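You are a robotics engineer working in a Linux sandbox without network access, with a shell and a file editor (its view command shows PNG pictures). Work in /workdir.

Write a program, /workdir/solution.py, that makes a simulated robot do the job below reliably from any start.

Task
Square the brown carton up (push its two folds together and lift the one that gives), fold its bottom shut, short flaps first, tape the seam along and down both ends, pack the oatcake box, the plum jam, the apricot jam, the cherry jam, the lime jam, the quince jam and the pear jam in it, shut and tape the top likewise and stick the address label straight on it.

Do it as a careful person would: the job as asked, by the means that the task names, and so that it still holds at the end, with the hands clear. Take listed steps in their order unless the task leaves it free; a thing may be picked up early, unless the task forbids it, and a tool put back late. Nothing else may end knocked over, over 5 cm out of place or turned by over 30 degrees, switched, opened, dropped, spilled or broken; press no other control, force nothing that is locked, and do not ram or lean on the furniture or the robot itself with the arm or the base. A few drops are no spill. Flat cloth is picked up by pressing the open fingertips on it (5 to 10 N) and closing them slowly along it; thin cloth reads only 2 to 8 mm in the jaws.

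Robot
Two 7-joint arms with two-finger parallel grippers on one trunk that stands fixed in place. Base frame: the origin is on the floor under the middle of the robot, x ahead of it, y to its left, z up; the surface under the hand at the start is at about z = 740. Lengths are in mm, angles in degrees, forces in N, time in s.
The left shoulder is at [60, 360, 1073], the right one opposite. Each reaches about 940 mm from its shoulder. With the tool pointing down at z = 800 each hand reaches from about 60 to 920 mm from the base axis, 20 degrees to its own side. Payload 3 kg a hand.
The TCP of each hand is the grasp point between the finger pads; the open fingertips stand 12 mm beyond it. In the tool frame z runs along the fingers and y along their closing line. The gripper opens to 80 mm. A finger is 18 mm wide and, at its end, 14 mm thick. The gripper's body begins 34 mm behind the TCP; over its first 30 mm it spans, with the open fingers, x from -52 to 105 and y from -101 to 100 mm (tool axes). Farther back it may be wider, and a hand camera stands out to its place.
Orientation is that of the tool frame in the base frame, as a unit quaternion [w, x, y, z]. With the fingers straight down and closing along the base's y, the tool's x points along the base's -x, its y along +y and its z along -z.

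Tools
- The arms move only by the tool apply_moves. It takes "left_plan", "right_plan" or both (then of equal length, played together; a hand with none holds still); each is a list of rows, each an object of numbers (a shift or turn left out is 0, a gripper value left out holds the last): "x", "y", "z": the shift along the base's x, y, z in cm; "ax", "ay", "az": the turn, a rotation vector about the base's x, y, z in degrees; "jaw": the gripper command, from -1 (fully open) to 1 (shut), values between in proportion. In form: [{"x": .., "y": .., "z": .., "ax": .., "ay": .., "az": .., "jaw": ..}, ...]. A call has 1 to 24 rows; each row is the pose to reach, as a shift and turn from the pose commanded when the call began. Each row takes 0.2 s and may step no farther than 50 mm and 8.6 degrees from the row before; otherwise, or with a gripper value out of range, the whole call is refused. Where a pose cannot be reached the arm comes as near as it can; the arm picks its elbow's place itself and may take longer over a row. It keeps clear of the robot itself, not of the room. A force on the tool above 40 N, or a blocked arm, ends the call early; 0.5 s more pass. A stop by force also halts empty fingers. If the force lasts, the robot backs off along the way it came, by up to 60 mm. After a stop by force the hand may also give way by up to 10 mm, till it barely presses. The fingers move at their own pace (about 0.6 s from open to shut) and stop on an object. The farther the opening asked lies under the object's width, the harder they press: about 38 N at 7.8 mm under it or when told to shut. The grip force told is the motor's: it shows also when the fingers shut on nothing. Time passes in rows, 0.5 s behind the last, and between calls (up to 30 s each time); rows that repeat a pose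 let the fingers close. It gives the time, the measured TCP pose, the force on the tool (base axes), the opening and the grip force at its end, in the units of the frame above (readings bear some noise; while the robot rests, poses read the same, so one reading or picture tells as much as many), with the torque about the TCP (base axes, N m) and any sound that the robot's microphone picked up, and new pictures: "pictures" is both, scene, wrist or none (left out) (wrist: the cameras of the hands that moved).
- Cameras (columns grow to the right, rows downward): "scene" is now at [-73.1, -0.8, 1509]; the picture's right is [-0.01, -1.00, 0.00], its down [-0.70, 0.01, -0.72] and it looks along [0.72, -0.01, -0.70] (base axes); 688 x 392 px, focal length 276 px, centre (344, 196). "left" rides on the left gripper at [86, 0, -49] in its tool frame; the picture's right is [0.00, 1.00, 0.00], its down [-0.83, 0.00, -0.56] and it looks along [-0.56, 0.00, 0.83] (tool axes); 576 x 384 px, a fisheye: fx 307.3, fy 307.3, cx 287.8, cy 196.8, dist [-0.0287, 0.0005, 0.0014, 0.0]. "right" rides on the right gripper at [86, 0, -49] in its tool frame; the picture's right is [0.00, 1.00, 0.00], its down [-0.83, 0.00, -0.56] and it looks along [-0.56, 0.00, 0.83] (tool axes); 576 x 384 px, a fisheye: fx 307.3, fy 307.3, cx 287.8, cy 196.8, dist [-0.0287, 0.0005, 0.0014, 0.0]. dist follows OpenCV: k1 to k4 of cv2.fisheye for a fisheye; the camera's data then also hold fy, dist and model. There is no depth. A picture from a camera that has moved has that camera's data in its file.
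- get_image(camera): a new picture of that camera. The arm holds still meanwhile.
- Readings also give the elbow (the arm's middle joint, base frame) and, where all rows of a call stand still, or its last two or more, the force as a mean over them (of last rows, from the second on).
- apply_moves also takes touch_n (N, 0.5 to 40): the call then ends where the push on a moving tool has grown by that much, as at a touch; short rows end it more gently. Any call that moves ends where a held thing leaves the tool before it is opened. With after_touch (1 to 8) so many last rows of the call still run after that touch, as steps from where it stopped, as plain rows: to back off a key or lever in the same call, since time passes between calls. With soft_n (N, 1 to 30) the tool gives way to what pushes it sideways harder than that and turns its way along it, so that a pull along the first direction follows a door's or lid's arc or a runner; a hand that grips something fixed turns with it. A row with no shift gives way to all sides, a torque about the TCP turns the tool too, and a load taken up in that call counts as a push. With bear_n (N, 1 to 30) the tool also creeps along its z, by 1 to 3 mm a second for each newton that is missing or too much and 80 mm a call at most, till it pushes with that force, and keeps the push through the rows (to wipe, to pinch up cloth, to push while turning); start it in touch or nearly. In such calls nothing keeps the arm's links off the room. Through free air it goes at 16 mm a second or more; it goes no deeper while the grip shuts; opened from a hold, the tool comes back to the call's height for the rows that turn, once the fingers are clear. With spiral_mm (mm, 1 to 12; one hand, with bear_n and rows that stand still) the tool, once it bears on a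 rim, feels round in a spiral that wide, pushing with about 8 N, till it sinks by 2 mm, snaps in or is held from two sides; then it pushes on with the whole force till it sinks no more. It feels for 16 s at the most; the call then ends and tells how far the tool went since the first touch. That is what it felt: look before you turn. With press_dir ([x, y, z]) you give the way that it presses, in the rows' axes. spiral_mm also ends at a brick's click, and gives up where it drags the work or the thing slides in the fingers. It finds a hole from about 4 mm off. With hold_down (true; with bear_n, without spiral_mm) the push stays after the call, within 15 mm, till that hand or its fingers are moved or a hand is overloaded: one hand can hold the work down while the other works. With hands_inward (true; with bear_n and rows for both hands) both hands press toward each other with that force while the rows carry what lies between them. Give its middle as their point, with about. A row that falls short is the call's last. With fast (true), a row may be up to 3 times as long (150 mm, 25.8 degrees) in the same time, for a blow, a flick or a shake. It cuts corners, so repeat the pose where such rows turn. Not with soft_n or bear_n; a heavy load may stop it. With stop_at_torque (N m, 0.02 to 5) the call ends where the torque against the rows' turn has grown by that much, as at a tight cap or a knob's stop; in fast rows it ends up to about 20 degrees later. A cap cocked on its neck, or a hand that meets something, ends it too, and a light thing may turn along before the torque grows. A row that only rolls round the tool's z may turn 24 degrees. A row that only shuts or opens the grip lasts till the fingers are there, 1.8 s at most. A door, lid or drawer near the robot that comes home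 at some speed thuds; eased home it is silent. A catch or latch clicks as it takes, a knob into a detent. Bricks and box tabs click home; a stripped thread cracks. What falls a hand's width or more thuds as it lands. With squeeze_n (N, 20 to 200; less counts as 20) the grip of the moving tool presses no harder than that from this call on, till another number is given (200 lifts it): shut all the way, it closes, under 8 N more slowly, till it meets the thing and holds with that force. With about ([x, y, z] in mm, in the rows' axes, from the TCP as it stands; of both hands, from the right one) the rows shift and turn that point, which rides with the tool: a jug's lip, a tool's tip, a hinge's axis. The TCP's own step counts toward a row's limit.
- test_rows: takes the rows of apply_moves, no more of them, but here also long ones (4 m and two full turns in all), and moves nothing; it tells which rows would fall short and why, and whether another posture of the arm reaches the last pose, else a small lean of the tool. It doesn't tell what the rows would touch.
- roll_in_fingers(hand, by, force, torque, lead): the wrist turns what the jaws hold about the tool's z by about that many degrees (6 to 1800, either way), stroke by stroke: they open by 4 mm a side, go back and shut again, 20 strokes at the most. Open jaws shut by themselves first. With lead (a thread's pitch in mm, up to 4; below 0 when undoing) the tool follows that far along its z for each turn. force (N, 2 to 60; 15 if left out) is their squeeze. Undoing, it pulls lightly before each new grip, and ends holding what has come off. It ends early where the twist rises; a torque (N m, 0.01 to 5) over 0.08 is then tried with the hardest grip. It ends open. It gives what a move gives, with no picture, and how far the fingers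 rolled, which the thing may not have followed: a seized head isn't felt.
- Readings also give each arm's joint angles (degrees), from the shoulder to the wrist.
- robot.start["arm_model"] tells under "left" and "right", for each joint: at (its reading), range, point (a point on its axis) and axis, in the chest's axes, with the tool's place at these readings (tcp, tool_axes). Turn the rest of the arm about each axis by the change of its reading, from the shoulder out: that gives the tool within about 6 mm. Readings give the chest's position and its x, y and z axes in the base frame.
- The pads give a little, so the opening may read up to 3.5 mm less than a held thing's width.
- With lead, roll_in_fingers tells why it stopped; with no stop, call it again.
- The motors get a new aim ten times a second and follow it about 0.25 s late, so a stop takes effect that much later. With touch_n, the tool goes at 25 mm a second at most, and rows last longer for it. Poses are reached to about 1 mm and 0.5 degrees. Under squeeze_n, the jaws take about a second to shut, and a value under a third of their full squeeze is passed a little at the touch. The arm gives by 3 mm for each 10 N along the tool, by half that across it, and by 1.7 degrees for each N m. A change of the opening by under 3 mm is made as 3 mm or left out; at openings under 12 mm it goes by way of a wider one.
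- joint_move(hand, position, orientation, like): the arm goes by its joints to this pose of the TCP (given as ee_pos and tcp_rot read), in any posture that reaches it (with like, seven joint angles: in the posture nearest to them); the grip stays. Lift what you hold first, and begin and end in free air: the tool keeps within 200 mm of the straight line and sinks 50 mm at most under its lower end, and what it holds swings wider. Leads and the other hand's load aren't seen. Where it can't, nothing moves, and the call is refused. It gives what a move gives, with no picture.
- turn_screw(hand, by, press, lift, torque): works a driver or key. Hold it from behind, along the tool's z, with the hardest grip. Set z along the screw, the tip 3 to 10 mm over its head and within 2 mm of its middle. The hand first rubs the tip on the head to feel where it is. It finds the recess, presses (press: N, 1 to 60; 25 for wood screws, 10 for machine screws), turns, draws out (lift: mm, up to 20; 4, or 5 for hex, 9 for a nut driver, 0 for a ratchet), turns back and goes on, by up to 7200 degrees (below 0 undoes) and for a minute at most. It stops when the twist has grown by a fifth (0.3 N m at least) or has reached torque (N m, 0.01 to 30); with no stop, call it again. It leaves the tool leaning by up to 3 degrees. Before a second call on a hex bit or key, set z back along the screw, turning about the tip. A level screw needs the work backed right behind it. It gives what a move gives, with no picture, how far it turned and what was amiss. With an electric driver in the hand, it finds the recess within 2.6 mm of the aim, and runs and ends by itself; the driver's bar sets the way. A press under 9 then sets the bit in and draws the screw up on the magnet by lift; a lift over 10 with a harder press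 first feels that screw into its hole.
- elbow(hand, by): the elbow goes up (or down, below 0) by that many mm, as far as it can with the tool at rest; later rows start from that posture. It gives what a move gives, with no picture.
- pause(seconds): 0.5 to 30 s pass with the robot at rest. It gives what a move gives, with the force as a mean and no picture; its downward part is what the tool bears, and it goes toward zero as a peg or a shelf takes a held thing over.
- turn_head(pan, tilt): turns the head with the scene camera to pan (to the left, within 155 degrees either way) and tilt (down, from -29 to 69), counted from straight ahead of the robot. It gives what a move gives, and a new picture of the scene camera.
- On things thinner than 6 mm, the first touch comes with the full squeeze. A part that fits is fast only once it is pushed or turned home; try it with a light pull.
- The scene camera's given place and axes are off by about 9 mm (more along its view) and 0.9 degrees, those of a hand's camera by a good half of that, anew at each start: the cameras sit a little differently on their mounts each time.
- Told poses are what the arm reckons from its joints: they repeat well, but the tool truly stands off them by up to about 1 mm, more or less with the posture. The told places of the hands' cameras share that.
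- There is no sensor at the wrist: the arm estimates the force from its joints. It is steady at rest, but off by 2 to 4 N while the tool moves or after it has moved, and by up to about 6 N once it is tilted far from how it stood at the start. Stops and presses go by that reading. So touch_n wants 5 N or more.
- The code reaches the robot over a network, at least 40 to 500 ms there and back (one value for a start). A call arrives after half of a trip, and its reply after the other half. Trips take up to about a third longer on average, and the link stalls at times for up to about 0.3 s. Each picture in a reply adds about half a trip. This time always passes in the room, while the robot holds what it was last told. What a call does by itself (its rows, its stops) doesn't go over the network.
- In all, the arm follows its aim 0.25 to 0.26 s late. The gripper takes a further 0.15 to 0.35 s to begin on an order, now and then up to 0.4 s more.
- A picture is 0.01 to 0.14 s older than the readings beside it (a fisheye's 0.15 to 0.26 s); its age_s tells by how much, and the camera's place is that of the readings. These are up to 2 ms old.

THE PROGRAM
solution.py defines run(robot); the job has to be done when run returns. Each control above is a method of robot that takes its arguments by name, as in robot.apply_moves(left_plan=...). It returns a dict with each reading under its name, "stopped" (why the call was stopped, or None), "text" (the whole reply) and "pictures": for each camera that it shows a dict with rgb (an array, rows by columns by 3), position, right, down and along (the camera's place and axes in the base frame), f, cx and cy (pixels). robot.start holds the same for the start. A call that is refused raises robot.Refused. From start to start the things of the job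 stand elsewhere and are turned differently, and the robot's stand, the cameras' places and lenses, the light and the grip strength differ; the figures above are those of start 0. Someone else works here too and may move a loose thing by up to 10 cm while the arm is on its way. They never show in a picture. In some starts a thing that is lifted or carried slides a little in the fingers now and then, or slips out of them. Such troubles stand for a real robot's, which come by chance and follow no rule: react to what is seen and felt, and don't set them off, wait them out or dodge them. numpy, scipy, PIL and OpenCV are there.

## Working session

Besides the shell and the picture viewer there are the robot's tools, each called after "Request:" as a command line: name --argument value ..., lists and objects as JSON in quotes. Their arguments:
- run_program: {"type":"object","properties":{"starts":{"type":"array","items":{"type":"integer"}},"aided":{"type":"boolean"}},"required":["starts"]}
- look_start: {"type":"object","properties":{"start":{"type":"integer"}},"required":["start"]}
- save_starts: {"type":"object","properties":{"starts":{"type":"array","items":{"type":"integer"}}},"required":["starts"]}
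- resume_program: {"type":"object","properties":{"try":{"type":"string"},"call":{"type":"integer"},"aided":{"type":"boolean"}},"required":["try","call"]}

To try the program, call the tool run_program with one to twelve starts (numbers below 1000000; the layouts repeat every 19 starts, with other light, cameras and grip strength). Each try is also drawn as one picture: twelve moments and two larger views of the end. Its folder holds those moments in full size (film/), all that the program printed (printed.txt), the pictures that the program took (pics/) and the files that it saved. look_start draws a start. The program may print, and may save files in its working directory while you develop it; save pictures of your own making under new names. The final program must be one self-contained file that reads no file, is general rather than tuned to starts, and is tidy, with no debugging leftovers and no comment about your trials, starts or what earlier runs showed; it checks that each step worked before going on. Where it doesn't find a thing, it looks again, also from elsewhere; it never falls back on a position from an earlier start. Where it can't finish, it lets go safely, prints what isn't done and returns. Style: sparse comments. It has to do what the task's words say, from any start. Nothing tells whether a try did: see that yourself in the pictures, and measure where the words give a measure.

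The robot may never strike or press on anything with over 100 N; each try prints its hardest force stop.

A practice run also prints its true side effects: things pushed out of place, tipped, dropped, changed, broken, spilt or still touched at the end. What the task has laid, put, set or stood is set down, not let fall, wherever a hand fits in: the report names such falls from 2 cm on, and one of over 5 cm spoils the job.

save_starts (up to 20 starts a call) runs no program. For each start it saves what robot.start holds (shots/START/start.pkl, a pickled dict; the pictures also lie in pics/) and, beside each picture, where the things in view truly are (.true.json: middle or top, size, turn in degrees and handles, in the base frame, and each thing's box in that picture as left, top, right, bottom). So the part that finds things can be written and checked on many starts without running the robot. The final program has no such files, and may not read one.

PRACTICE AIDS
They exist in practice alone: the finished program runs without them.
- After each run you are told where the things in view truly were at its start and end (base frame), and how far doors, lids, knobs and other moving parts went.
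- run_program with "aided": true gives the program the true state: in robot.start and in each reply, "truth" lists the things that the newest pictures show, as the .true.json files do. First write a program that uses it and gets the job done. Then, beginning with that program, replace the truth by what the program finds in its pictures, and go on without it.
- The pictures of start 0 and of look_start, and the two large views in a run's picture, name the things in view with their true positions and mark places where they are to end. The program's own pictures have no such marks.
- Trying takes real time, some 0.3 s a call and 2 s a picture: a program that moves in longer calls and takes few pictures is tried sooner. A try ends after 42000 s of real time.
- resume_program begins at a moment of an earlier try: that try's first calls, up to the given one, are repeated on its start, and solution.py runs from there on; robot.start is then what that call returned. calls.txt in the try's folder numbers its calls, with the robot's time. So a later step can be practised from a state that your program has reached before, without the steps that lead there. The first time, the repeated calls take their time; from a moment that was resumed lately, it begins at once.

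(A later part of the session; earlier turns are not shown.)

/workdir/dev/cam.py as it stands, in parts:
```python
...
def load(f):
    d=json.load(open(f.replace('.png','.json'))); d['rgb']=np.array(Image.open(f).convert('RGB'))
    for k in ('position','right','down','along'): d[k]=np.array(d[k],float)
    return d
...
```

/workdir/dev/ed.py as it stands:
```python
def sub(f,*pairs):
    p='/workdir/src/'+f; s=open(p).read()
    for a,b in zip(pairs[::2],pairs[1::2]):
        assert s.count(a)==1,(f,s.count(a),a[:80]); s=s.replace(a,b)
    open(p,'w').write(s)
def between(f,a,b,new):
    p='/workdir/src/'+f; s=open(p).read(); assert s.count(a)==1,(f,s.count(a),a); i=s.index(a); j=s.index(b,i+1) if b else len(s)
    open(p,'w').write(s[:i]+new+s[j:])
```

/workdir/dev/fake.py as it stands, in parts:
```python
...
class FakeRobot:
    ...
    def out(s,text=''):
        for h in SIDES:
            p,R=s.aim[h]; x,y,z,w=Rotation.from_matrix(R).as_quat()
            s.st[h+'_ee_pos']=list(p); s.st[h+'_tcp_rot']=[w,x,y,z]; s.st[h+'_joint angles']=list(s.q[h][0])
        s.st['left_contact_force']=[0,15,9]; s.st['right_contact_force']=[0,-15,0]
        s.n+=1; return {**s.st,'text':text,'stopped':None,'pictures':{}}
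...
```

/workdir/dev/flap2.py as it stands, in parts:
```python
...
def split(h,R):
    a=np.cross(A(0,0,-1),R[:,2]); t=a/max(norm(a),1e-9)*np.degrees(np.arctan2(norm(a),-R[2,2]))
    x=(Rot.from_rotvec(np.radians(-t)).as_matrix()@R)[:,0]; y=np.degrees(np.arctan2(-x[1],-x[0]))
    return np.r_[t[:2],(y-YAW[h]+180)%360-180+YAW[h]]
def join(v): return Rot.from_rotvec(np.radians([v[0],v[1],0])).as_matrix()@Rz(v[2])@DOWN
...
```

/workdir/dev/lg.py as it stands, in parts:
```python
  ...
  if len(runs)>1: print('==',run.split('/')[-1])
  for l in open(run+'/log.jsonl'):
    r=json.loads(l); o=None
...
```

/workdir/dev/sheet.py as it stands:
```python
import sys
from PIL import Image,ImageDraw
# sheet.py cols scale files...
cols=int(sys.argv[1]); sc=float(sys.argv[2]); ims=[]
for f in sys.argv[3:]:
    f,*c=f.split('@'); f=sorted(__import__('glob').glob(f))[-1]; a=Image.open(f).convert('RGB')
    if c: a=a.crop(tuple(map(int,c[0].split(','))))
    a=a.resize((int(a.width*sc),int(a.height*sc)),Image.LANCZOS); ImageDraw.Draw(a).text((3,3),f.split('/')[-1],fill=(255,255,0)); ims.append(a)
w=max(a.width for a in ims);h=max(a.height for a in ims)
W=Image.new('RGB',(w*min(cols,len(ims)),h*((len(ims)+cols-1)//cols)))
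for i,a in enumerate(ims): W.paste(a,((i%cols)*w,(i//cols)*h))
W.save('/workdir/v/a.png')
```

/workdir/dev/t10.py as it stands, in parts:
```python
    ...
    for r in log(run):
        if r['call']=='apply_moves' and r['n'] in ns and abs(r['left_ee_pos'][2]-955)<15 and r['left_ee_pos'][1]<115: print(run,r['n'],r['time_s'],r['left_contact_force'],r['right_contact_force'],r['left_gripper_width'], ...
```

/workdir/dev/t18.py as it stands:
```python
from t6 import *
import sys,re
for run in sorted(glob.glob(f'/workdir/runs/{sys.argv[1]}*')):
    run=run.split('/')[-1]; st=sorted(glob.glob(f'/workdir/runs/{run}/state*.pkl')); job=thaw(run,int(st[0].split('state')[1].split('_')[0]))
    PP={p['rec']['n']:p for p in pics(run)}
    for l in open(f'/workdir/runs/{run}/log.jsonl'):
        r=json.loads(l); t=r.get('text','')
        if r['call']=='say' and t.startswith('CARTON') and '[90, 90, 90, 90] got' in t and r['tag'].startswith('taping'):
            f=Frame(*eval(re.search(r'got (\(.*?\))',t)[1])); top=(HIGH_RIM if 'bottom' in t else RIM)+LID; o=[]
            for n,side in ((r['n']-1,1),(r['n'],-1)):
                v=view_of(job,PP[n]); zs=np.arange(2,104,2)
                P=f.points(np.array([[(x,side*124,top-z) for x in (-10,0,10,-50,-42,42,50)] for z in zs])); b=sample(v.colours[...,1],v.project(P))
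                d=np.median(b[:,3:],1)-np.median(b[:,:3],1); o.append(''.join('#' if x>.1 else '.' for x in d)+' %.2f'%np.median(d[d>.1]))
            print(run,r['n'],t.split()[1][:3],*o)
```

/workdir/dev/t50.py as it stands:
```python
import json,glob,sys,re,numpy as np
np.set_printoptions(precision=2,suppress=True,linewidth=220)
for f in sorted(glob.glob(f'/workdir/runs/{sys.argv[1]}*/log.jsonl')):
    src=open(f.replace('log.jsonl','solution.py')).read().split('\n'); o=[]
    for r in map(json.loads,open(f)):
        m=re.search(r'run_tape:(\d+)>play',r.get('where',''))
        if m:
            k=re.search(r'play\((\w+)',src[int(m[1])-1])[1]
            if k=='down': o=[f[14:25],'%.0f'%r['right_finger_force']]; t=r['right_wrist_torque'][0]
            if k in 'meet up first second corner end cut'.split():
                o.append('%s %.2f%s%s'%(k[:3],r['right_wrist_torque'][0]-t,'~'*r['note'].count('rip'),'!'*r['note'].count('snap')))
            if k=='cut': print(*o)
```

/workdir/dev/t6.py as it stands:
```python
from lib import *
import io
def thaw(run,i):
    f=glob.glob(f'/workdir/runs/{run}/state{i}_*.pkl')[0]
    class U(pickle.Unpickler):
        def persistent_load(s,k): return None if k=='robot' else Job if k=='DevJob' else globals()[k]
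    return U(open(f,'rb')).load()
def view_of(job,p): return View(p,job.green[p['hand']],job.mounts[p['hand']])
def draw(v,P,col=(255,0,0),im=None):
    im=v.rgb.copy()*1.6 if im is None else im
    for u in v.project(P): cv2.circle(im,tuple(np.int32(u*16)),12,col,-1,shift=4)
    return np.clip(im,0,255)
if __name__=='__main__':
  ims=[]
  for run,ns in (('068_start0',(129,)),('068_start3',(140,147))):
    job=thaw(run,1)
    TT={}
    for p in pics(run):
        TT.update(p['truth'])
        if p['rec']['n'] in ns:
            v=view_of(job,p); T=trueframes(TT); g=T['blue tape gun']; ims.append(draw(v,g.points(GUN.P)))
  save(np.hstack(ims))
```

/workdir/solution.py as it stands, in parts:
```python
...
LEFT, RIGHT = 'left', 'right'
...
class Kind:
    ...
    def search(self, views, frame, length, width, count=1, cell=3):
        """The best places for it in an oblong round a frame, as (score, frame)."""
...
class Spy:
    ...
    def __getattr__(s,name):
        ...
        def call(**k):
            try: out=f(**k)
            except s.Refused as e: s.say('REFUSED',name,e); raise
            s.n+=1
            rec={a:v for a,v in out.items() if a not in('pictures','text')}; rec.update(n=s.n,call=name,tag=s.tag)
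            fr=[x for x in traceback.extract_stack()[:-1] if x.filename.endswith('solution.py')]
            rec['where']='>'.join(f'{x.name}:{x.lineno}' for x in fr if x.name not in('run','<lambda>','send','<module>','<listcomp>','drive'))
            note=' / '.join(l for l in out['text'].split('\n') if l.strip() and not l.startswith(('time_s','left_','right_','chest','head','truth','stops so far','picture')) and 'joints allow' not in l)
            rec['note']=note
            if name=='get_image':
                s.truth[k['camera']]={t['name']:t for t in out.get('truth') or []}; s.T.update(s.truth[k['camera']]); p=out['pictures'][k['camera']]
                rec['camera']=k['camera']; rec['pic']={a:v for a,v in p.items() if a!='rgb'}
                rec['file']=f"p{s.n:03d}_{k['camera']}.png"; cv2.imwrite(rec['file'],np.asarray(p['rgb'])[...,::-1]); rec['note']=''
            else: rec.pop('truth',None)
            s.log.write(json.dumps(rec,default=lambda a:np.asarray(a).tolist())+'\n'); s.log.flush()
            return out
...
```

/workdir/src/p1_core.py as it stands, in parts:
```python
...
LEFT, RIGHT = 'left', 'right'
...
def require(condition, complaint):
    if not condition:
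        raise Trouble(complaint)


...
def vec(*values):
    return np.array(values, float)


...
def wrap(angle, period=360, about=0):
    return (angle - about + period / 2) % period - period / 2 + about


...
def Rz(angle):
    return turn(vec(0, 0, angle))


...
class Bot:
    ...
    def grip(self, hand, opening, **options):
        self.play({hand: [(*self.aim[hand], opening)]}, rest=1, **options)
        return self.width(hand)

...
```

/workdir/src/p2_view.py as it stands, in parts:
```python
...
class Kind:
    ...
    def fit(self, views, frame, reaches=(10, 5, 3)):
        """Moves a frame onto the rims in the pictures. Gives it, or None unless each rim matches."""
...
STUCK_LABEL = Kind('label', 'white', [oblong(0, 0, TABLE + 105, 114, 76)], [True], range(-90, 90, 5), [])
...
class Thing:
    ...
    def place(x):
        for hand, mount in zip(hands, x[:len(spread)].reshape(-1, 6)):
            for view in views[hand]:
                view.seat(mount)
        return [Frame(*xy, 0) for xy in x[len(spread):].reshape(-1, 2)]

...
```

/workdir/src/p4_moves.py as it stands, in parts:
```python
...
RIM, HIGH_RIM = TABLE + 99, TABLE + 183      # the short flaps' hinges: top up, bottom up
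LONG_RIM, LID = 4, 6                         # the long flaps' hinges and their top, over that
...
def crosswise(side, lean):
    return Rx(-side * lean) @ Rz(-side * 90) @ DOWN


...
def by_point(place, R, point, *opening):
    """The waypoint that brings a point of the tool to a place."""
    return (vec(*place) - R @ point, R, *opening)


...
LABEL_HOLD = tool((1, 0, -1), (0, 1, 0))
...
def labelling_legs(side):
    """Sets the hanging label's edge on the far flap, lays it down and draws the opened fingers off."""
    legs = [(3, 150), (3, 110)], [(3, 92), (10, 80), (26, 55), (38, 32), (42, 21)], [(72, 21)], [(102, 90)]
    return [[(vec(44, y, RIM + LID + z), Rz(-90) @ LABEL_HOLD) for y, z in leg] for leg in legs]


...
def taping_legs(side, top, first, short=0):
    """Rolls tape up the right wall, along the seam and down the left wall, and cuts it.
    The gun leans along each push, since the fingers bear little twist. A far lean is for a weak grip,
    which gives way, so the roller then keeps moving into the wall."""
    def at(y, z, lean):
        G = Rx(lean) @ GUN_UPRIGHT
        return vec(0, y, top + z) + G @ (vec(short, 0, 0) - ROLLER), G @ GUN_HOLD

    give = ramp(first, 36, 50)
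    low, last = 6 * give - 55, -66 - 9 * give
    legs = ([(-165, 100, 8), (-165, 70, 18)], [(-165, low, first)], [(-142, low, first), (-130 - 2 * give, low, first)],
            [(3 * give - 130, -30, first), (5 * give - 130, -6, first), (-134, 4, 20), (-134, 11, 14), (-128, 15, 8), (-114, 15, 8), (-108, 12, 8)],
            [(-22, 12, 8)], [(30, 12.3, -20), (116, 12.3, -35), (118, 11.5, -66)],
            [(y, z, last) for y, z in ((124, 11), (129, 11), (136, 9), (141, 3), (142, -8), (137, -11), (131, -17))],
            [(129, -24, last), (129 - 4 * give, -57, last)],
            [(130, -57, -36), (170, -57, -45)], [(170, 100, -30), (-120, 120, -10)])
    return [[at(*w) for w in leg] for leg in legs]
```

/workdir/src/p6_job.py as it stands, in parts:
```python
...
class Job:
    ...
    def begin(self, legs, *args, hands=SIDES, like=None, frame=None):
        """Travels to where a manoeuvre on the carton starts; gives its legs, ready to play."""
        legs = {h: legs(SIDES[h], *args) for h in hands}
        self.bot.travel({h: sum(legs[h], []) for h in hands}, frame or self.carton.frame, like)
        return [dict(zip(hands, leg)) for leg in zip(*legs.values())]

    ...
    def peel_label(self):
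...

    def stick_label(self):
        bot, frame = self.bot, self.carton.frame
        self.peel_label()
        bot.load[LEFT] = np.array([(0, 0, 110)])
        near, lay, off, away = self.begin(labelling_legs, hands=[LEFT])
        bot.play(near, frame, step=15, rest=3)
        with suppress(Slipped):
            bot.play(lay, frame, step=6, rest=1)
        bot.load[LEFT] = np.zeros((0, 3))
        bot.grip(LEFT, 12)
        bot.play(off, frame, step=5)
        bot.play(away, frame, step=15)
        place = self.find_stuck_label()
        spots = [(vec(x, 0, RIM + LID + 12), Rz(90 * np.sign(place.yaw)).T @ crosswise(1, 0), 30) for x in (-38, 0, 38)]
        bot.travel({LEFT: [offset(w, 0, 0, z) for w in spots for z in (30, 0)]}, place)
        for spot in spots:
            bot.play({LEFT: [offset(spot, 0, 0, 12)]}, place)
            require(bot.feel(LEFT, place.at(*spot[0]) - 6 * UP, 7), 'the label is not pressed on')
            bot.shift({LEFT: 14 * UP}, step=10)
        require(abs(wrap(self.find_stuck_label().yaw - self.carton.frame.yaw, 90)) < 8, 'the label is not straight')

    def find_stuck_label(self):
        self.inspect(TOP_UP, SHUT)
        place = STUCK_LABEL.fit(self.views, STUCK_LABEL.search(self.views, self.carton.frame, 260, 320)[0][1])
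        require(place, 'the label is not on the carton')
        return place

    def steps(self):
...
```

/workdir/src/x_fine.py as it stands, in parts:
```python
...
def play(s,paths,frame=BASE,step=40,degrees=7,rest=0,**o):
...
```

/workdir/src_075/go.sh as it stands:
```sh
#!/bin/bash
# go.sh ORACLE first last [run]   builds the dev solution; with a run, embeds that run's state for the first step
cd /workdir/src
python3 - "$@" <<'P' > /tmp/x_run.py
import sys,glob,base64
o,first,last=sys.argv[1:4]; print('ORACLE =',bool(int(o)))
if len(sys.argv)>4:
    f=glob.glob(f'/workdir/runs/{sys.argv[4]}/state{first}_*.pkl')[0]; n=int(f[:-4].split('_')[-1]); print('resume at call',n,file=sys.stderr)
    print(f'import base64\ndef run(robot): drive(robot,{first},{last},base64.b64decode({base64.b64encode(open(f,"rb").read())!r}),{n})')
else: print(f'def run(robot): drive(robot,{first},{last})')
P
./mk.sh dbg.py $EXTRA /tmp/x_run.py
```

Request:
resume_program --try "090_start50" --call 169 --aided true

```text
start 50: the program ran to its end; ended at 1067 s after 302 calls; force stops 0; side effects: none; picture: runs/093_start50/film.png
truly, at the start (base frame, mm): oatcake box middle [806.0, 414.0, 770.0], turned 142.0 degrees; brown carton inside top [675.0, 70.0, 828.0], turned -90.0 degrees; plum jam middle [901.0, 144.0, 772.0], turned -10.0 degrees; apricot jam middle [560.0, 375.0, 772.0], turned -144.0 degrees; cherry jam middle [750.0, 246.0, 772.0], turned -175.0 degrees; lime jam middle [560.0, -296.0, 772.0], turned 59.0 degrees; quince jam middle [558.0, -387.0, 772.0], turned 37.0 degrees; pear jam middle [690.0, -287.0, 772.0], turned -75.0 degrees; address label middle [845.0, 295.0, 815.0], turned -90.0 degrees; brown carton back bottom flap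 middle [626.0, -100.0, 752.0], turned to 0.0 degrees (shut 90.0, open 0.0); brown carton back wall middle [720.0, -100.0, 752.0], turned to 178.0 degrees (shut 90.0, open 0.0); brown carton front bottom flap middle [626.0, 70.0, 742.0], turned to 0.0 degrees (shut 90.0, open 0.0); brown carton left bottom flap middle [630.0, 105.0, 749.0], turned to 0.0 degrees (shut 90.0, open 0.0); brown carton back top flap middle [814.0, -100.0, 752.0], turned to 0.0 degrees (shut 90.0, open 0.0); brown carton left wall middle [720.0, 105.0, 749.0], turned to 2.0 degrees (shut 90.0, open 0.0); brown carton front top flap middle [814.0, 70.0, 742.0], turned to 0.0 degrees (shut 90.0, open 0.0)
truly, at the end (base frame, mm): brown carton middle [704.0, -41.0, 792.0], turned -100.0 degrees; address label middle [845.0, 295.0, 815.0], turned -90.0 degrees; brown carton left top flap middle [632.0, 52.0, 839.0], turned to 90.0 degrees (shut 90.0, open 0.0); brown carton right top flap middle [604.0, -103.0, 839.0], turned to 90.0 degrees (shut 90.0, open 0.0); brown carton left wall middle [639.0, 94.0, 792.0], turned to 89.8 degrees (shut 90.0, open 0.0); brown carton right wall middle [597.0, -146.0, 792.0], turned to 89.8 degrees (shut 90.0, open 0.0); brown carton front top flap middle [661.0, -33.0, 843.0], turned to 90.2 degrees (shut 90.0, open 0.0); brown carton back top flap middle [575.0, -18.0, 843.0], turned to 90.2 degrees (shut 90.0, open 0.0); label feeder middle [871.0, 295.0, 777.0], turned -90.0 degrees; brown carton back wall middle [533.0, -11.0, 792.0], turned to 90.2 degrees (shut 90.0, open 0.0); blue tape gun middle [838.0, -368.0, 769.0], turned 11.0 degrees
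truly, parts that move: brown carton back bottom flap turns from 90 (shut) to 0 (open) degrees: 0 at the start, 0 to 90.3 on the way, 90 at the end; brown carton back wall turns from 90 (shut) to 0 (open) degrees: 178 at the start, 90.1 to 178 on the way, 90.2 at the end; brown carton front bottom flap turns from 90 (shut) to 0 (open) degrees: 0 at the start, 0 to 90.2 on the way, 90 at the end; brown carton left bottom flap turns from 90 (shut) to 0 (open) degrees: 0 at the start, 0 to 90 on the way, 89.7 at the end; brown carton back top flap turns from 90 (shut) to 0 (open) degrees: 0 at the start, -39.1 to 90.3 on the way, 90.2 at the end; brown carton left wall turns from 90 (shut) to 0 (open) degrees: 2 at the start, 2 to 89.9 on the way, 89.8 at the end; brown carton front top flap turns from 90 (shut) to 0 (open) degrees: 0 at the start, -41.9 to 90.3 on the way, 90.2 at the end; brown carton right bottom flap turns from 90 (shut) to 0 (open) degrees: 86.8 at the start, 86.8 to 90 on the way, 89.7 at the end
done 471 714
```

```bash
cd /workdir/dev; python3 t50.py 093; python3 t49.py 093; python3 t18.py 093 2>/dev/null; python3 lg.py 090_start63 'label|CARTON|FAIL' | tail -30
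```

```text
093_start50 20 mee -0.44~ up 0.00~ up 0.59~ fir 0.54~~ sec -0.13~~ sec -0.15~~ sec 0.02~ cor 0.87~ end 0.85~ cut 0.68
093_start50 20 mee -0.44~ up 0.00~ up 0.59~ fir 0.54~~ sec -0.13~~ sec -0.15~~ sec 0.02~ cor 0.87~ end 0.85~ cut 0.68 cut 0.38
093_start50 20 mee -0.51~~! up -0.15~! up 0.48~ fir 0.34~~~ sec -0.33~ sec -0.22~~ sec -0.16 cor 0.81~ end 0.76~~! cut 0.56
093_start50 20 mee -0.51~~! up -0.15~! up 0.48~ fir 0.34~~~ sec -0.33~ sec -0.22~~ sec -0.16 cor 0.81~ end 0.76~~! cut 0.56 cut 0.48
093_start50 bot grip 20 z 974 meet 5.9 up 1.8 | top 9.0 9.1 12.8 3.5 | corner 4.8 end 4.2 | w 22.6 23.4 24.2 torque [-0.44 -0.07  0.07] []
093_start50 top grip 20 z 890 meet 4.6 up 0.8 | top 10.6 7.9 12.2 5.5 | corner 6.4 end 5.7 | w 22.6 23.4 24.0 torque [-0.51 -0.05 -0.09] ['meet', 'up', 'end']
093_start50 220 bot ##############################..................... 0.56 #############################...................... 0.53
093_start50 471 top ################################################### 0.38 ################################################### 0.39
20 THINGS [('oatca', 779, 419, 38), ('label', 845, 294, 0), ('tape ', 795, -397, 10), ('flat ', 722, -17, 1), ('quinc', 555, -449, 0), ('lime ', 611, -330, 0), ('plum ', 604, 416, 0), ('cherr', 673, 249, 0), ('pear ', 690, -288, 0), ('apric', 761, 245, 0)] table 525 -20 0.0 600.0
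101 CARTON lying 2 guess (687.5, -65.0, 0.8) [85] got (687.1, -70.9, 0.8) [82] 0.68 true (688.0, -70.0, 0.9) [81] [80.7]
121 CARTON bottom 2 guess (617.0, -26.2, -10.2) [0, 0, 0, 0] got (616.3, -27.6, -10.5) [0, 0, 0, 0] 0.75 true (617.0, -27.0, -10.4) [0, 0, 0, 0] [89.5]
129 CARTON bottom 2 guess (616.3, -27.6, -10.5) [50, 50, 0, 0] got (616.2, -28.4, -9.7) [48, 50, 0, 0] 0.75 true (617.0, -27.0, -9.9) [51, 51, 0, 0] [88.5]
143 CARTON bottom 2 guess (616.2, -28.4, -9.7) [85, 85, 33, 33] got (617.8, -27.8, -11.6) [84, 83, 33, 33] 0.79 true (618.0, -26.5, -11.4) [86, 86, 32, 32] [89.9]
152 CARTON bottom 2 guess (617.8, -27.8, -11.6) [87, 87, 44, 44] got (617.8, -27.8, -12.1) [84, 85, 44, 44] 0.81 true (618.5, -26.5, -11.6) [87, 87, 43, 44] [89.9]
204 CARTON bottom 2 guess (617.8, -27.8, -12.1) [90, 90, 90, 90] got (617.8, -27.8, -12.6) [88, 94, 86, 90] 0.72 true (618.5, -28.0, -12.6) [90, 90, 90, 90] [89.9]
221 CARTON top 2 guess (617.0, -26.2, -10.2) [0, 0, 0, 0] got (616.9, -27.0, -10.3) [0, 2, 0, 0] 0.75 true (616.5, -26.0, -10.2) [0, 0, 0, 1] [89.9]
229 CARTON top 2 guess (616.9, -27.0, -10.3) [-58, -58, 0, 0] got (616.9, -27.0, -10.2) [-58, -60, 0, 0] 0.71 true (616.5, -26.5, -10.2) [-59, -58, 0, 1] [89.9]
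237 CARTON top 2 guess (616.9, -27.0, -10.2) [-58, -58, -18, -18] got (616.9, -27.0, -15.0) [-58, -58, -18, -18] 0.67 true (616.5, -26.0, -14.9) [-59, -58, -19, -17] [89.9]
377 CARTON top 2 guess (616.9, -27.0, -15.0) [-58, -58, -18, -18] got (616.8, -27.4, -15.0) [-60, -60, -18, -18] 0.61 true (616.5, -26.0, -14.9) [-59, -58, -19, -17] [89.9]
386 CARTON top 2 guess (616.8, -27.4, -15.0) [50, 50, -18, -18] got (616.4, -27.3, -15.4) [44, 44, -18, -18] 0.68 true (617.0, -26.0, -14.7) [46, 46, -19, -17] [89.9]
400 CARTON top 2 guess (616.4, -27.3, -15.4) [85, 85, 33, 33] got (616.8, -25.8, -24.0) [80, 80, 16, 16] 0.74 true (617.0, -25.5, -23.7) [81, 81, 16, 15] [89.9]
414 CARTON top 2 guess (616.8, -25.8, -24.0) [85, 85, 33, 33] got (616.8, -27.6, -24.0) [85, 85, 33, 36] 0.79 true (617.5, -25.5, -23.9) [86, 86, 33, 34] [89.9]
423 CARTON top 2 guess (616.8, -27.6, -24.0) [87, 87, 44, 44] got (617.9, -26.3, -24.2) [87, 84, 44, 44] 0.81 true (617.5, -25.5, -23.9) [87, 87, 43, 44] [89.9]
438 CARTON top 2 guess (617.0, -26.2, -10.2) [87, 87, 44, 44] got (617.0, -28.2, -10.6) [84, 84, 44, 44] 0.82 true (618.0, -26.0, -9.9) [87, 87, 43, 44] [89.9]
490 CARTON top 2 guess (617.0, -28.2, -10.6) [90, 90, 90, 90] got (617.0, -28.6, -10.0) [104, 106, 86, 86] 0.85 true (618.0, -27.0, -9.9) [90, 90, 90, 90] [89.9]
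490 STEP 11 sticking the label on wall 1148
496 refind label True moved 2.3 err [ 2.  -1.7 -0.2]
512 CARTON top 2 guess (617.0, -28.6, -10.0) [90, 90, 90, 90] got (624.2, -12.4, -9.8) [72, 90, 90, 90] 0.44 true (622.0, -9.5, -8.5) [90, 90, 90, 90] [89.9]
516 CARTON top 2 guess (617.0, -28.6, -10.0) [90, 90, 90, 90] got (623.6, -9.8, -9.4) [94, 97, 92, 90] 0.48 true (622.0, -9.5, -8.5) [90, 90, 90, 90] [89.9]
516 FAIL stick_label:1806>find_stuck_label:1818>require:30 Trouble('the label is not on the carton')
```

```bash
cd /workdir/dev; python3 lg.py 090_start63 493 516; cat > t53.py <<'E'
import json,glob,sys,re,numpy as np
np.set_printoptions(precision=0,suppress=True,linewidth=220)
for f in sorted(sum((glob.glob(f'/workdir/runs/{a}*/log.jsonl') for a in sys.argv[1:]),[])):
    src=open(f.replace('log.jsonl','solution.py')).read().split('\n'); o=[]
    for r in map(json.loads,open(f)):
        m=re.search(r'(stick_label|peel_label):(\d+)>(play|grip)',r.get('where',''))
        if m:
            line=src[int(m[2])-1]; k=re.search(r'play\((?:\{LEFT: )?(\w+)',line); k=k[1] if k else 'grip'
            if k in ('scoop','peel','near','lay','off','away','grip'):
                o.append('%s%s%s%s'%(k[:4],np.array(r['left_contact_force']).round().astype(int).tolist(),' w%.1f'%r['left_gripper_width']*(k=='grip'),'!'+r['stopped'][:12] if r['stopped'] else ''))
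    if o: print(f[14:25],' '.join(o).replace(', ',','))
E
python3 t53.py 08 09
```

```text
493 apply peel_label:1779>travel:764>play:236 l[750 294 905]F[0 2 0]w62 r[571 -274 1030]F[0 -1 -1]w80 
494 apply stick_label:1796>peel_label:1780>play:236 l[760 295 846]F[1 1 0]w26 r[571 -273 1030]F[-1 -2 1]w80 
495 pause peel_label:1781>look:1183>rest:256 l[760 295 845]F[2 2 -1]w26 r[571 -274 1030]F[0 -2 0]w80 
496 get_i stick_label:1796>peel_label:1781>look:1184  
496 refind label True moved 2.3 err [ 2.  -1.7 -0.2]
497 apply stick_label:1796>peel_label:1785>play:236 l[808 293 835]F[0 1 0]w26 r[571 -274 1030]F[-1 -2 0]w80 
498 apply peel_label:1786>grip:270>play:236 l[808 294 837]F[3 2 1]w0 r[571 -274 1030]F[-1 -2 0]w80 
499 apply stick_label:1796>peel_label:1788>play:236 l[798 293 845]F[1 1 -1]w0 r[571 -274 1030]F[-2 -2 1]w80 
500 apply stick_label:1796>peel_label:1789>play:236 l[767 294 965]F[2 2 0]w0 r[571 -274 1030]F[1 -2 1]w80 
501 pause peel_label:1790>look:1183>rest:256 l[767 293 965]F[1 1 -1]w0 r[571 -274 1030]F[0 -2 1]w80 
502 get_i stick_label:1796>peel_label:1790>look:1184  
503 apply begin:1568>travel:764>play:236 l[660 -34 995]F[1 -2 0]w0 r[571 -274 1030]F[-2 -1 3]w80 
504 apply stick_label:1799>play:236 l[661 -33 955]F[1 -1 0]w0 r[571 -274 1030]F[-2 0 2]w80 
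505 apply stick_label:1801>play:236 l[666 -1 877]F[-4 -11 23]w0 r[571 -274 1030]F[-1 0 2]w80 
506 apply stick_label:1803>grip:270>play:236 l[670 9 870]F[4 5 10]w12 r[571 -274 1030]F[-1 0 2]w80 
507 apply stick_label:1804>play:236 l[672 32 868]F[0 -7 6]w11 r[571 -274 1030]F[-1 0 2]w80 
508 apply stick_label:1805>play:236 l[678 64 934]F[2 -2 0]w12 r[571 -274 1030]F[-1 0 2]w80 
509 apply inspect:1275>travel:764>play:236 l[661 217 1030]F[2 -1 0]w80 r[574 -275 1030]F[-2 -2 0]w80 
510 pause inspect:1276>look:1183>rest:256 l[661 217 1030]F[2 0 0]w80 r[574 -275 1030]F[-2 -1 0]w80 
511 get_i find_stuck_label:1816>inspect:1276>look:1184  
512 get_i find_stuck_label:1816>inspect:1276>look:1184  
512 CARTON top 2 guess (617.0, -28.6, -10.0) [90, 90, 90, 90] got (624.2, -12.4, -9.8) [72, 90, 90, 90] 0.44 true (622.0, -9.5, -8.5) [90, 90, 90, 90] [89.9]
513 apply inspect:1275>travel:764>play:236 l[660 219 1120]F[2 0 0]w80 r[573 -275 1120]F[0 -1 1]w80 
514 pause inspect:1276>look:1183>rest:256 l[660 218 1120]F[1 0 0]w80 r[573 -275 1120]F[0 -1 1]w80 
515 get_i find_stuck_label:1816>inspect:1276>look:1184  
516 get_i find_stuck_label:1816>inspect:1276>look:1184  
516 CARTON top 2 guess (617.0, -28.6, -10.0) [90, 90, 90, 90] got (623.6, -9.8, -9.4) [94, 97, 92, 90] 0.48 true (622.0, -9.5, -8.5) [90, 90, 90, 90] [89.9]
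516 FAIL stick_label:1806>find_stuck_label:1818>require:30 Trouble('the label is not on the carton')
081_start18 near[-2,2,1] scoo[-3,3,-2] grip[4,2,6] w0.4 peel[-2,2,-1] near[0,0,3] lay[-4,-4,18] grip[0,-1,2] w12.2 off[-1,-8,8] away[1,0,1] grip[-2,1,1] w29.6 grip[-2,0,0] w29.6 grip[0,1,0] w29.6
081_start6/ near[1,0,4] scoo[1,-1,3] grip[6,-2,12] w0.5 peel[1,0,3] near[0,-1,2] lay[-1,-2,16] grip[2,-1,2] w12.2 off[2,-4,4] away[2,0,2] grip[1,-1,1] w30.2 grip[2,-1,1] w30.2 grip[2,-1,1] w30.2
082_start16 near[-2,-2,-1] scoo[-1,-2,0] grip[0,-1,4] w0.4 peel[0,-3,-1] near[2,0,-1] lay[2,2,7] grip[3,-1,0] w12.2 off[1,-4,5] away[2,-1,-1] grip[0,-2,1] w32.4 grip[1,0,1] w29.5 grip[0,0,0] w29.5
082_start20 near[1,-1,2] scoo[0,-1,0] grip[4,0,6] w0.3 peel[2,1,2] near[1,-2,-2] lay[1,2,12] grip[0,-1,-1] w12.3 off[0,-6,4] away[1,-1,-2] grip[0,-1,-1] w32.0 grip[0,-1,0] w29.0 grip[0,0,0] w29.0
082_start22 near[2,2,3] scoo[1,1,3] grip[5,2,5] w0.4 peel[2,2,2] near[-2,2,1] lay[0,2,7] grip[-1,0,1] w12.6 off[-1,-3,6] away[-1,0,2] grip[0,1,2] w29.9 grip[0,2,2] w29.9 grip[0,1,2] w29.9
082_start26 near[1,0,0] scoo[-2,-2,1] grip[1,-2,0] w0.3 peel[3,-1,0] near[-1,2,0] lay[-2,6,4] grip[-1,0,1] w12.2 off[0,-4,3] away[-2,0,-2] grip[-1,0,-1] w30.1 grip[0,0,-1] w30.1 grip[1,0,-1] w30.1
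082_start27 near[0,-2,-1] scoo[0,-1,-1] grip[2,-2,0] w0.4 peel[1,-1,-1] near[-2,-2,1] lay[0,0,6] grip[-1,-2,-2] w12.6 off[0,-3,2] away[-1,-2,-1] grip[2,-1,-1] w31.0 grip[0,-2,0] w31.0 grip[-3,-1,-1] w31.0
082_start32 near[-6,1,1] scoo[-4,1,0] grip[-4,0,3] w0.5 peel[-6,0,0] near[-1,0,2] lay[1,0,7] grip[-1,-1,0] w12.2 off[-2,-6,6] away[-1,0,-1] grip[-5,0,0] w29.6 grip[-4,1,1] w29.6 grip[-3,-1,-1] w29.6
082_start9/ near[-2,-1,1] scoo[0,-1,1] grip[2,0,4] w0.4 peel[1,1,2] near[-1,2,1] lay[0,1,5] grip[-1,1,0] w12.4 off[-1,-3,3] away[0,1,-1] grip[2,1,1] w30.0 grip[2,3,-1] w30.0 grip[1,2,-1] w30.0
084_start21 near[0,-7,1] scoo[1,-8,0] grip[1,-9,0] w0.3 peel[2,-6,0] near[1,-4,2] lay[1,-2,10] grip[2,-2,-1] w12.6 off[-1,-6,6] away[0,-4,0] grip[0,-2,0] w30.1 grip[-2,0,-1] w30.1 grip[1,-3,-3] w30.1
084_start23 near[1,-1,-2] scoo[0,-1,-2] grip[2,-2,1] w0.5 peel[1,0,-2] near[2,0,1] lay[2,2,9] grip[2,0,2] w12.2 off[2,-3,3] away[2,1,0] grip[2,1,-1] w31.9 grip[0,0,-1] w29.0 grip[0,0,-2] w29.0
084_start29 near[2,-3,1] scoo[0,-1,1] grip[4,0,4] w0.3 peel[3,-2,0] near[2,-2,2] lay[2,-2,12] grip[1,-2,2] w12.4 off[0,-6,5] away[2,-3,0] grip[3,-2,0] w28.9 grip[1,-1,1] w28.9 grip[1,0,2] w28.9
084_start33 near[2,-5,0] scoo[-2,-1,-1] grip[-2,-2,-1] w0.4 peel[0,-4,0] near[-2,-3,2] lay[-2,-1,9] grip[-3,0,2] w12.5 off[-4,-4,6] away[-5,-3,2] grip[-1,0,2] w31.6 grip[-1,2,2] w31.6 grip[0,0,2] w31.6
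084_start36 near[-2,2,-1] scoo[-1,4,-2] grip[1,4,4] w0.5 peel[0,3,-2] near[-5,4,0] lay[-3,7,8] grip[-2,4,-1] w12.5 off[-3,0,4] away[-2,3,0] grip[-2,1,1] w29.3 grip[-1,3,-1] w29.3 grip[0,2,-1] w29.3
089_start46 near[-2,3,0] scoo[-2,4,-1] grip[1,3,4] w0.5 peel[-1,3,0] near[0,0,-2] lay[-1,2,7] grip[0,0,-1] w12.5 off[-1,-4,2] away[-1,1,-2] grip[-1,0,1] w30.0 grip[0,-1,-1] w30.0 grip[-1,-1,0] w30.0
089_start49 near[-1,-1,0] scoo[-2,-1,1] grip[0,0,5] w0.6 peel[0,0,0] near[-2,-2,-2] lay[0,1,2] grip[-2,-2,-3] w12.4 off[0,-6,1] away[-1,-3,-4] grip[1,-1,0] w31.0 grip[1,0,1] w31.0 grip[-1,0,0] w31.0
090_start48 near[-1,0,-1] scoo[-1,-1,-1] grip[1,-1,5] w0.6 peel[2,1,0] near[-2,-2,1] lay[-1,-2,21] grip[-1,-2,-2] w12.2 off[-1,-7,4] away[-2,-1,-2] grip[0,2,1] w30.1 grip[-1,-1,0] w30.1 grip[-1,0,1] w30.1
090_start58 near[-1,0,1] scoo[0,-1,2] grip[0,1,6] w0.4 peel[1,0,1] near[0,0,2] lay[-1,-5,14] grip[-1,1,2] w12.2 off[-1,-6,5] away[1,0,1] grip[0,1,1] w29.0 grip[2,1,2] w29.0 grip[2,1,1] w29.0
090_start59 near[1,2,-4] scoo[1,2,-4] grip[-2,0,-2] w0.5 peel[2,1,-2] near[2,1,1] lay[3,3,6] grip[2,-1,2] w12.2 off[3,-4,4] away[2,1,2] grip[0,-2,1] w29.9 grip[0,0,-1] w29.9 grip[0,0,1] w29.9
090_start60 near[2,1,4] scoo[1,0,3] grip[3,0,7] w0.4 peel[2,1,3] near[1,2,3] lay[1,2,9] grip[1,2,1] w12.3 off[1,-2,6] away[0,1,2] grip[1,1,3] w31.9 grip[2,1,2] w29.0 grip[1,1,3] w29.0
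090_start63 near[1,1,0] scoo[0,1,0] grip[3,2,1] w0.5 peel[1,1,-1] near[1,-1,0] lay[-4,-11,23] grip[4,5,10] w12.5 off[0,-7,6] away[2,-2,0]
090_start64 near[-1,-3,-1] near[0,-1,-1] near[-1,-2,0] near[-2,-2,0]
090_start66 near[4,0,-1] scoo[5,0,-2] grip[5,0,-2] w0.6 peel[5,0,0] near[2,-2,1] lay[2,0,8] grip[3,-3,2] w12.3 off[3,-5,5] away[2,-2,1] grip[1,0,1] w31.4 grip[2,0,0] w31.4 grip[1,2,-1] w29.1
091_start50 near[1,-3,4] scoo[0,-2,2] grip[0,-1,10] w0.3 peel[2,-3,0] near[0,-2,1] lay[-1,-2,12] grip[0,-2,-1] w12.5 off[0,-6,5] away[0,-2,0] grip[2,-3,2] w30.4 grip[2,-3,0] w30.4 grip[0,-2,-1] w30.4
```

```bash
cd /workdir/dev; ls ../runs/090_start63/p5*.png ../runs/090_start63/p49*.png; python3 sheet.py 3 0.8 ../runs/090_start63/p49[6-9]_left.png ../runs/090_start63/p5*.png
```

```text
../runs/090_start63/p490_right.png
../runs/090_start63/p496_left.png
../runs/090_start63/p502_left.png
../runs/090_start63/p511_left.png
../runs/090_start63/p512_right.png
../runs/090_start63/p515_left.png
../runs/090_start63/p516_right.png
../runs/090_start63/p517_left.png
../runs/090_start63/p518_right.png
```

View /workdir/v/a.png

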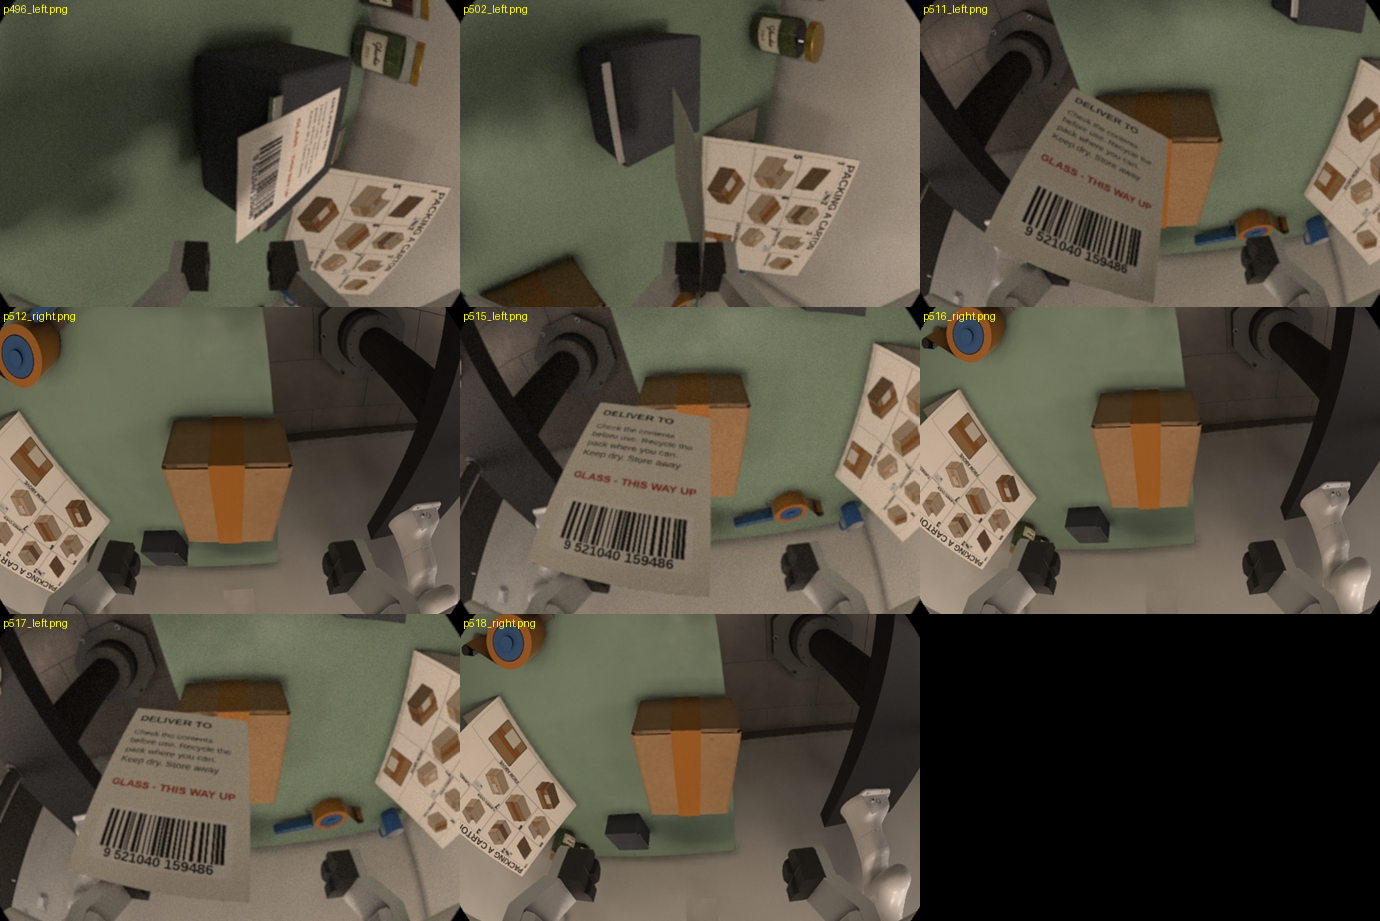

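```bash
cd /workdir/dev; cat > e.py <<'E'
from ed import *
sub('p4_moves.py','''[(3, 92), (10, 80), (26, 55), (38, 32), (42, 21)], [(72, 21)], [(102, 90)]
    return [[(vec(44, y, RIM + LID + z), Rz(-90) @ LABEL_HOLD) for y, z in leg] for leg in legs]
''','''[(3, 92), (10, 80), (26, 55), (37, 34), (39, 28)], [(48, 24), (76, 24)], [(102, 90)]
    return [[(vec(44, y, RIM + LID + z), Rz(-90) @ LABEL_HOLD) for y, z in leg] for leg in legs]


def pinning_legs(side):
    """Holds the label down while the other hand comes off its glue."""
    legs = [(170, 130)], [(34, 14)], [(34, -5)], [(34, 14), (170, 130)]
    return [[by_point((44, side * y, RIM + LID + z), crosswise(side, 28), (9, 0, 12), 30) for y, z in leg] for leg in legs]
''',
'''            [(3 * give - 130, -30, first), (5 * give - 130, -6, first), (-134, 4, 20), (-134, 11, 14), (-128, 15, 8), (-114, 15, 8), (-108, 12, 8)],
''','''            [(3 * give - 130, -30, first), (5 * give - 130, -6, first), (-134, 4, 20), (-134, 11, 14),
             (-128, 15, 8), (-114, 15, 8), (-108, 12, 8)],
''')
between('p6_job.py','    def stick_label(self):','        spots = [(vec(x, 0, RIM','''    def lay_label(self):
        bot, frame = self.bot, self.carton.frame
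        bot.grip(LEFT, 0)
        bot.load[LEFT] = np.array([(0, 0, 110)])
        _, over, pin, unpin = self.begin(pinning_legs, hands=[RIGHT])
        near, lay, off, away = self.begin(labelling_legs, hands=[LEFT])
        bot.play(near, frame, step=15, rest=3)
        with suppress(Slipped):
            bot.play(lay, frame, step=6, rest=1)
        bot.load[LEFT] = np.zeros((0, 3))
        bot.play(over, frame, step=20)
        bot.play(pin, frame, step=5, rest=2)
        bot.grip(LEFT, 12)
        bot.play(off, frame, step=5)
        bot.play(away, frame, step=15)
        bot.play(unpin, frame, step=20)

    def stick_label(self):
        bot = self.bot
        self.peel_label()
        for _ in range(3):
            self.lay_label()
            if place := self.find_stuck_label():
                break
        require(place, 'the label is not on the carton')
''')
sub('p6_job.py','''        require(abs(wrap(self.find_stuck_label().yaw - self.carton.frame.yaw, 90)) < 8, 'the label is not straight')
''','''        place = self.find_stuck_label()
        require(place and abs(wrap(place.yaw - self.carton.frame.yaw, 90)) < 8, 'the label is not straight')
''','''        place = STUCK_LABEL.fit(self.views, STUCK_LABEL.search(self.views, self.carton.frame, 260, 320)[0][1])
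        require(place, 'the label is not on the carton')
        return place
''','''        return STUCK_LABEL.fit(self.views, STUCK_LABEL.search(self.views, self.carton.frame, 260, 320)[0][1])
''')
E
cat ed.py; python3 e.py; cd ../src; sed -n '/def lay_label/,/def steps/p' p6_job.py;  ./go.sh 0 11 99 090_start63
```

```text
def sub(f,*pairs):
    p='/workdir/src/'+f; s=open(p).read()
    for a,b in zip(pairs[::2],pairs[1::2]):
        assert s.count(a)==1,(f,s.count(a),a[:80]); s=s.replace(a,b)
    open(p,'w').write(s)
def between(f,a,b,new):
    p='/workdir/src/'+f; s=open(p).read(); assert s.count(a)==1,(f,s.count(a),a); i=s.index(a); j=s.index(b,i+1) if b else len(s)
    open(p,'w').write(s[:i]+new+s[j:])
    def lay_label(self):
        bot, frame = self.bot, self.carton.frame
        bot.grip(LEFT, 0)
        bot.load[LEFT] = np.array([(0, 0, 110)])
        _, over, pin, unpin = self.begin(pinning_legs, hands=[RIGHT])
        near, lay, off, away = self.begin(labelling_legs, hands=[LEFT])
        bot.play(near, frame, step=15, rest=3)
        with suppress(Slipped):
            bot.play(lay, frame, step=6, rest=1)
        bot.load[LEFT] = np.zeros((0, 3))
        bot.play(over, frame, step=20)
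        bot.play(pin, frame, step=5, rest=2)
        bot.grip(LEFT, 12)
        bot.play(off, frame, step=5)
        bot.play(away, frame, step=15)
        bot.play(unpin, frame, step=20)

    def stick_label(self):
        bot = self.bot
        self.peel_label()
        for _ in range(3):
            self.lay_label()
            if place := self.find_stuck_label():
                break
        require(place, 'the label is not on the carton')
        spots = [(vec(x, 0, RIM + LID + 12), Rz(90 * np.sign(place.yaw)).T @ crosswise(1, 0), 30) for x in (-38, 0, 38)]
        bot.travel({LEFT: [offset(w, 0, 0, z) for w in spots for z in (30, 0)]}, place)
        for spot in spots:
            bot.play({LEFT: [offset(spot, 0, 0, 12)]}, place)
            require(bot.feel(LEFT, place.at(*spot[0]) - 6 * UP, 7), 'the label is not pressed on')
            bot.shift({LEFT: 14 * UP}, step=10)
        place = self.find_stuck_label()
        require(place and abs(wrap(place.yaw - self.carton.frame.yaw, 90)) < 8, 'the label is not straight')

    def find_stuck_label(self):
        self.inspect(TOP_UP, SHUT)
        return STUCK_LABEL.fit(self.views, STUCK_LABEL.search(self.views, self.carton.frame, 260, 320)[0][1])

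    def steps(self):resume at call 490
```

```bash
cd /workdir/dev; cat > e.py <<'E'
from ed import *
sub('p4_moves.py','''    return [[(vec(44, y, RIM + LID + z), Rz(-90) @ LABEL_HOLD) for y, z in leg] for leg in legs]
''','''    return [[(vec(44, y, RIM + LID + z), Rz(-90) @ LABEL_HOLD, opening) for y, z in leg]
            for leg, opening in zip(legs, (0, 0, 12, 12))]
''')
sub('p6_job.py','''        bot.grip(LEFT, 0)
        bot.load[LEFT] = np.array([(0, 0, 110)])''','''        bot.load[LEFT] = np.array([(0, 0, 110)])''')
E
python3 e.py; cd ../src; ./go.sh 0 11 99 090_start63
```

```text
resume at call 490
```

Request:
resume_program --try "090_start63" --call 490 --aided true

```text
start 63: the program ran to its end; ended at 1196 s after 47 calls; force stops 1, the hardest at 54 N; side effects: none; picture: runs/094_start63/film.png
truly, at the start (base frame, mm): brown carton middle [720.0, 70.0, 742.0], turned -90.0 degrees; oatcake box middle [779.0, 420.0, 770.0], turned -142.0 degrees; brown carton inside top [675.0, 70.0, 828.0], turned -90.0 degrees; plum jam middle [603.0, 416.0, 772.0], turned 20.0 degrees; apricot jam middle [761.0, 245.0, 772.0], turned -80.0 degrees; cherry jam middle [673.0, 249.0, 772.0], turned -170.0 degrees; lime jam middle [611.0, -329.0, 772.0], turned 79.0 degrees; quince jam middle [556.0, -448.0, 772.0], turned 168.0 degrees; pear jam middle [690.0, -287.0, 772.0], turned -75.0 degrees; address label middle [845.0, 295.0, 815.0], turned -90.0 degrees; brown carton back bottom flap middle [626.0, -100.0, 752.0], turned to 0.0 degrees (shut 90.0, open 0.0); brown carton back wall middle [720.0, -100.0, 752.0], turned to 178.0 degrees (shut 90.0, open 0.0); brown carton left bottom flap middle [630.0, 105.0, 749.0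], turned to 0.0 degrees (shut 90.0, open 0.0); label feeder middle [871.0, 295.0, 777.0], turned -90.0 degrees; brown carton left wall middle [720.0, 105.0, 749.0], turned to 2.0 degrees (shut 90.0, open 0.0)
truly, at the end (base frame, mm): brown carton middle [704.0, -42.0, 792.0], turned -100.0 degrees; address label middle [661.0, -38.0, 845.0], turned 170.0 degrees; brown carton right top flap middle [604.0, -105.0, 839.0], turned to 89.9 degrees (shut 90.0, open 0.0); brown carton right wall middle [597.0, -147.0, 792.0], turned to 89.9 degrees (shut 90.0, open 0.0); brown carton left top flap middle [632.0, 50.0, 839.0], turned to 89.9 degrees (shut 90.0, open 0.0); brown carton left wall middle [639.0, 93.0, 792.0], turned to 89.9 degrees (shut 90.0, open 0.0); brown carton back top flap middle [575.0, -20.0, 843.0], turned to 90.2 degrees (shut 90.0, open 0.0); brown carton front top flap middle [661.0, -35.0, 843.0], turned to 90.2 degrees (shut 90.0, open 0.0); brown carton back wall middle [532.0, -12.0, 792.0], turned to 90.1 degrees (shut 90.0, open 0.0); blue tape gun middle [837.0, -372.0, 769.0], turned 10.0 degrees; label feeder middle [871.0, 295.0, 777.0], turned -90.0 degrees
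truly, parts that move: brown carton back bottom flap turns from 90 (shut) to 0 (open) degrees: 0 at the start, 0 to 90.3 on the way, 90 at the end; brown carton back wall turns from 90 (shut) to 0 (open) degrees: 178 at the start, 45 to 178 on the way, 90.1 at the end; brown carton left bottom flap turns from 90 (shut) to 0 (open) degrees: 0 at the start, 0 to 102 on the way, 89.7 at the end; brown carton left wall turns from 90 (shut) to 0 (open) degrees: 2 at the start, 2 to 135 on the way, 89.9 at the end; brown carton front bottom flap turns from 90 (shut) to 0 (open) degrees: 0 at the start, 0 to 90.3 on the way, 90 at the end; brown carton left top flap turns from 90 (shut) to 0 (open) degrees: 0 at the start, -113.3 to 102.4 on the way, 89.9 at the end; brown carton front top flap turns from 90 (shut) to 0 (open) degrees: 0 at the start, -42.8 to 90.3 on the way, 90.2 at the end; brown carton back top flap turns from 90 (shut) to 0 (open) degrees: 0 at the start, -39.9 to 90.3 on the way, 90.2 at the end
done 537 92
```

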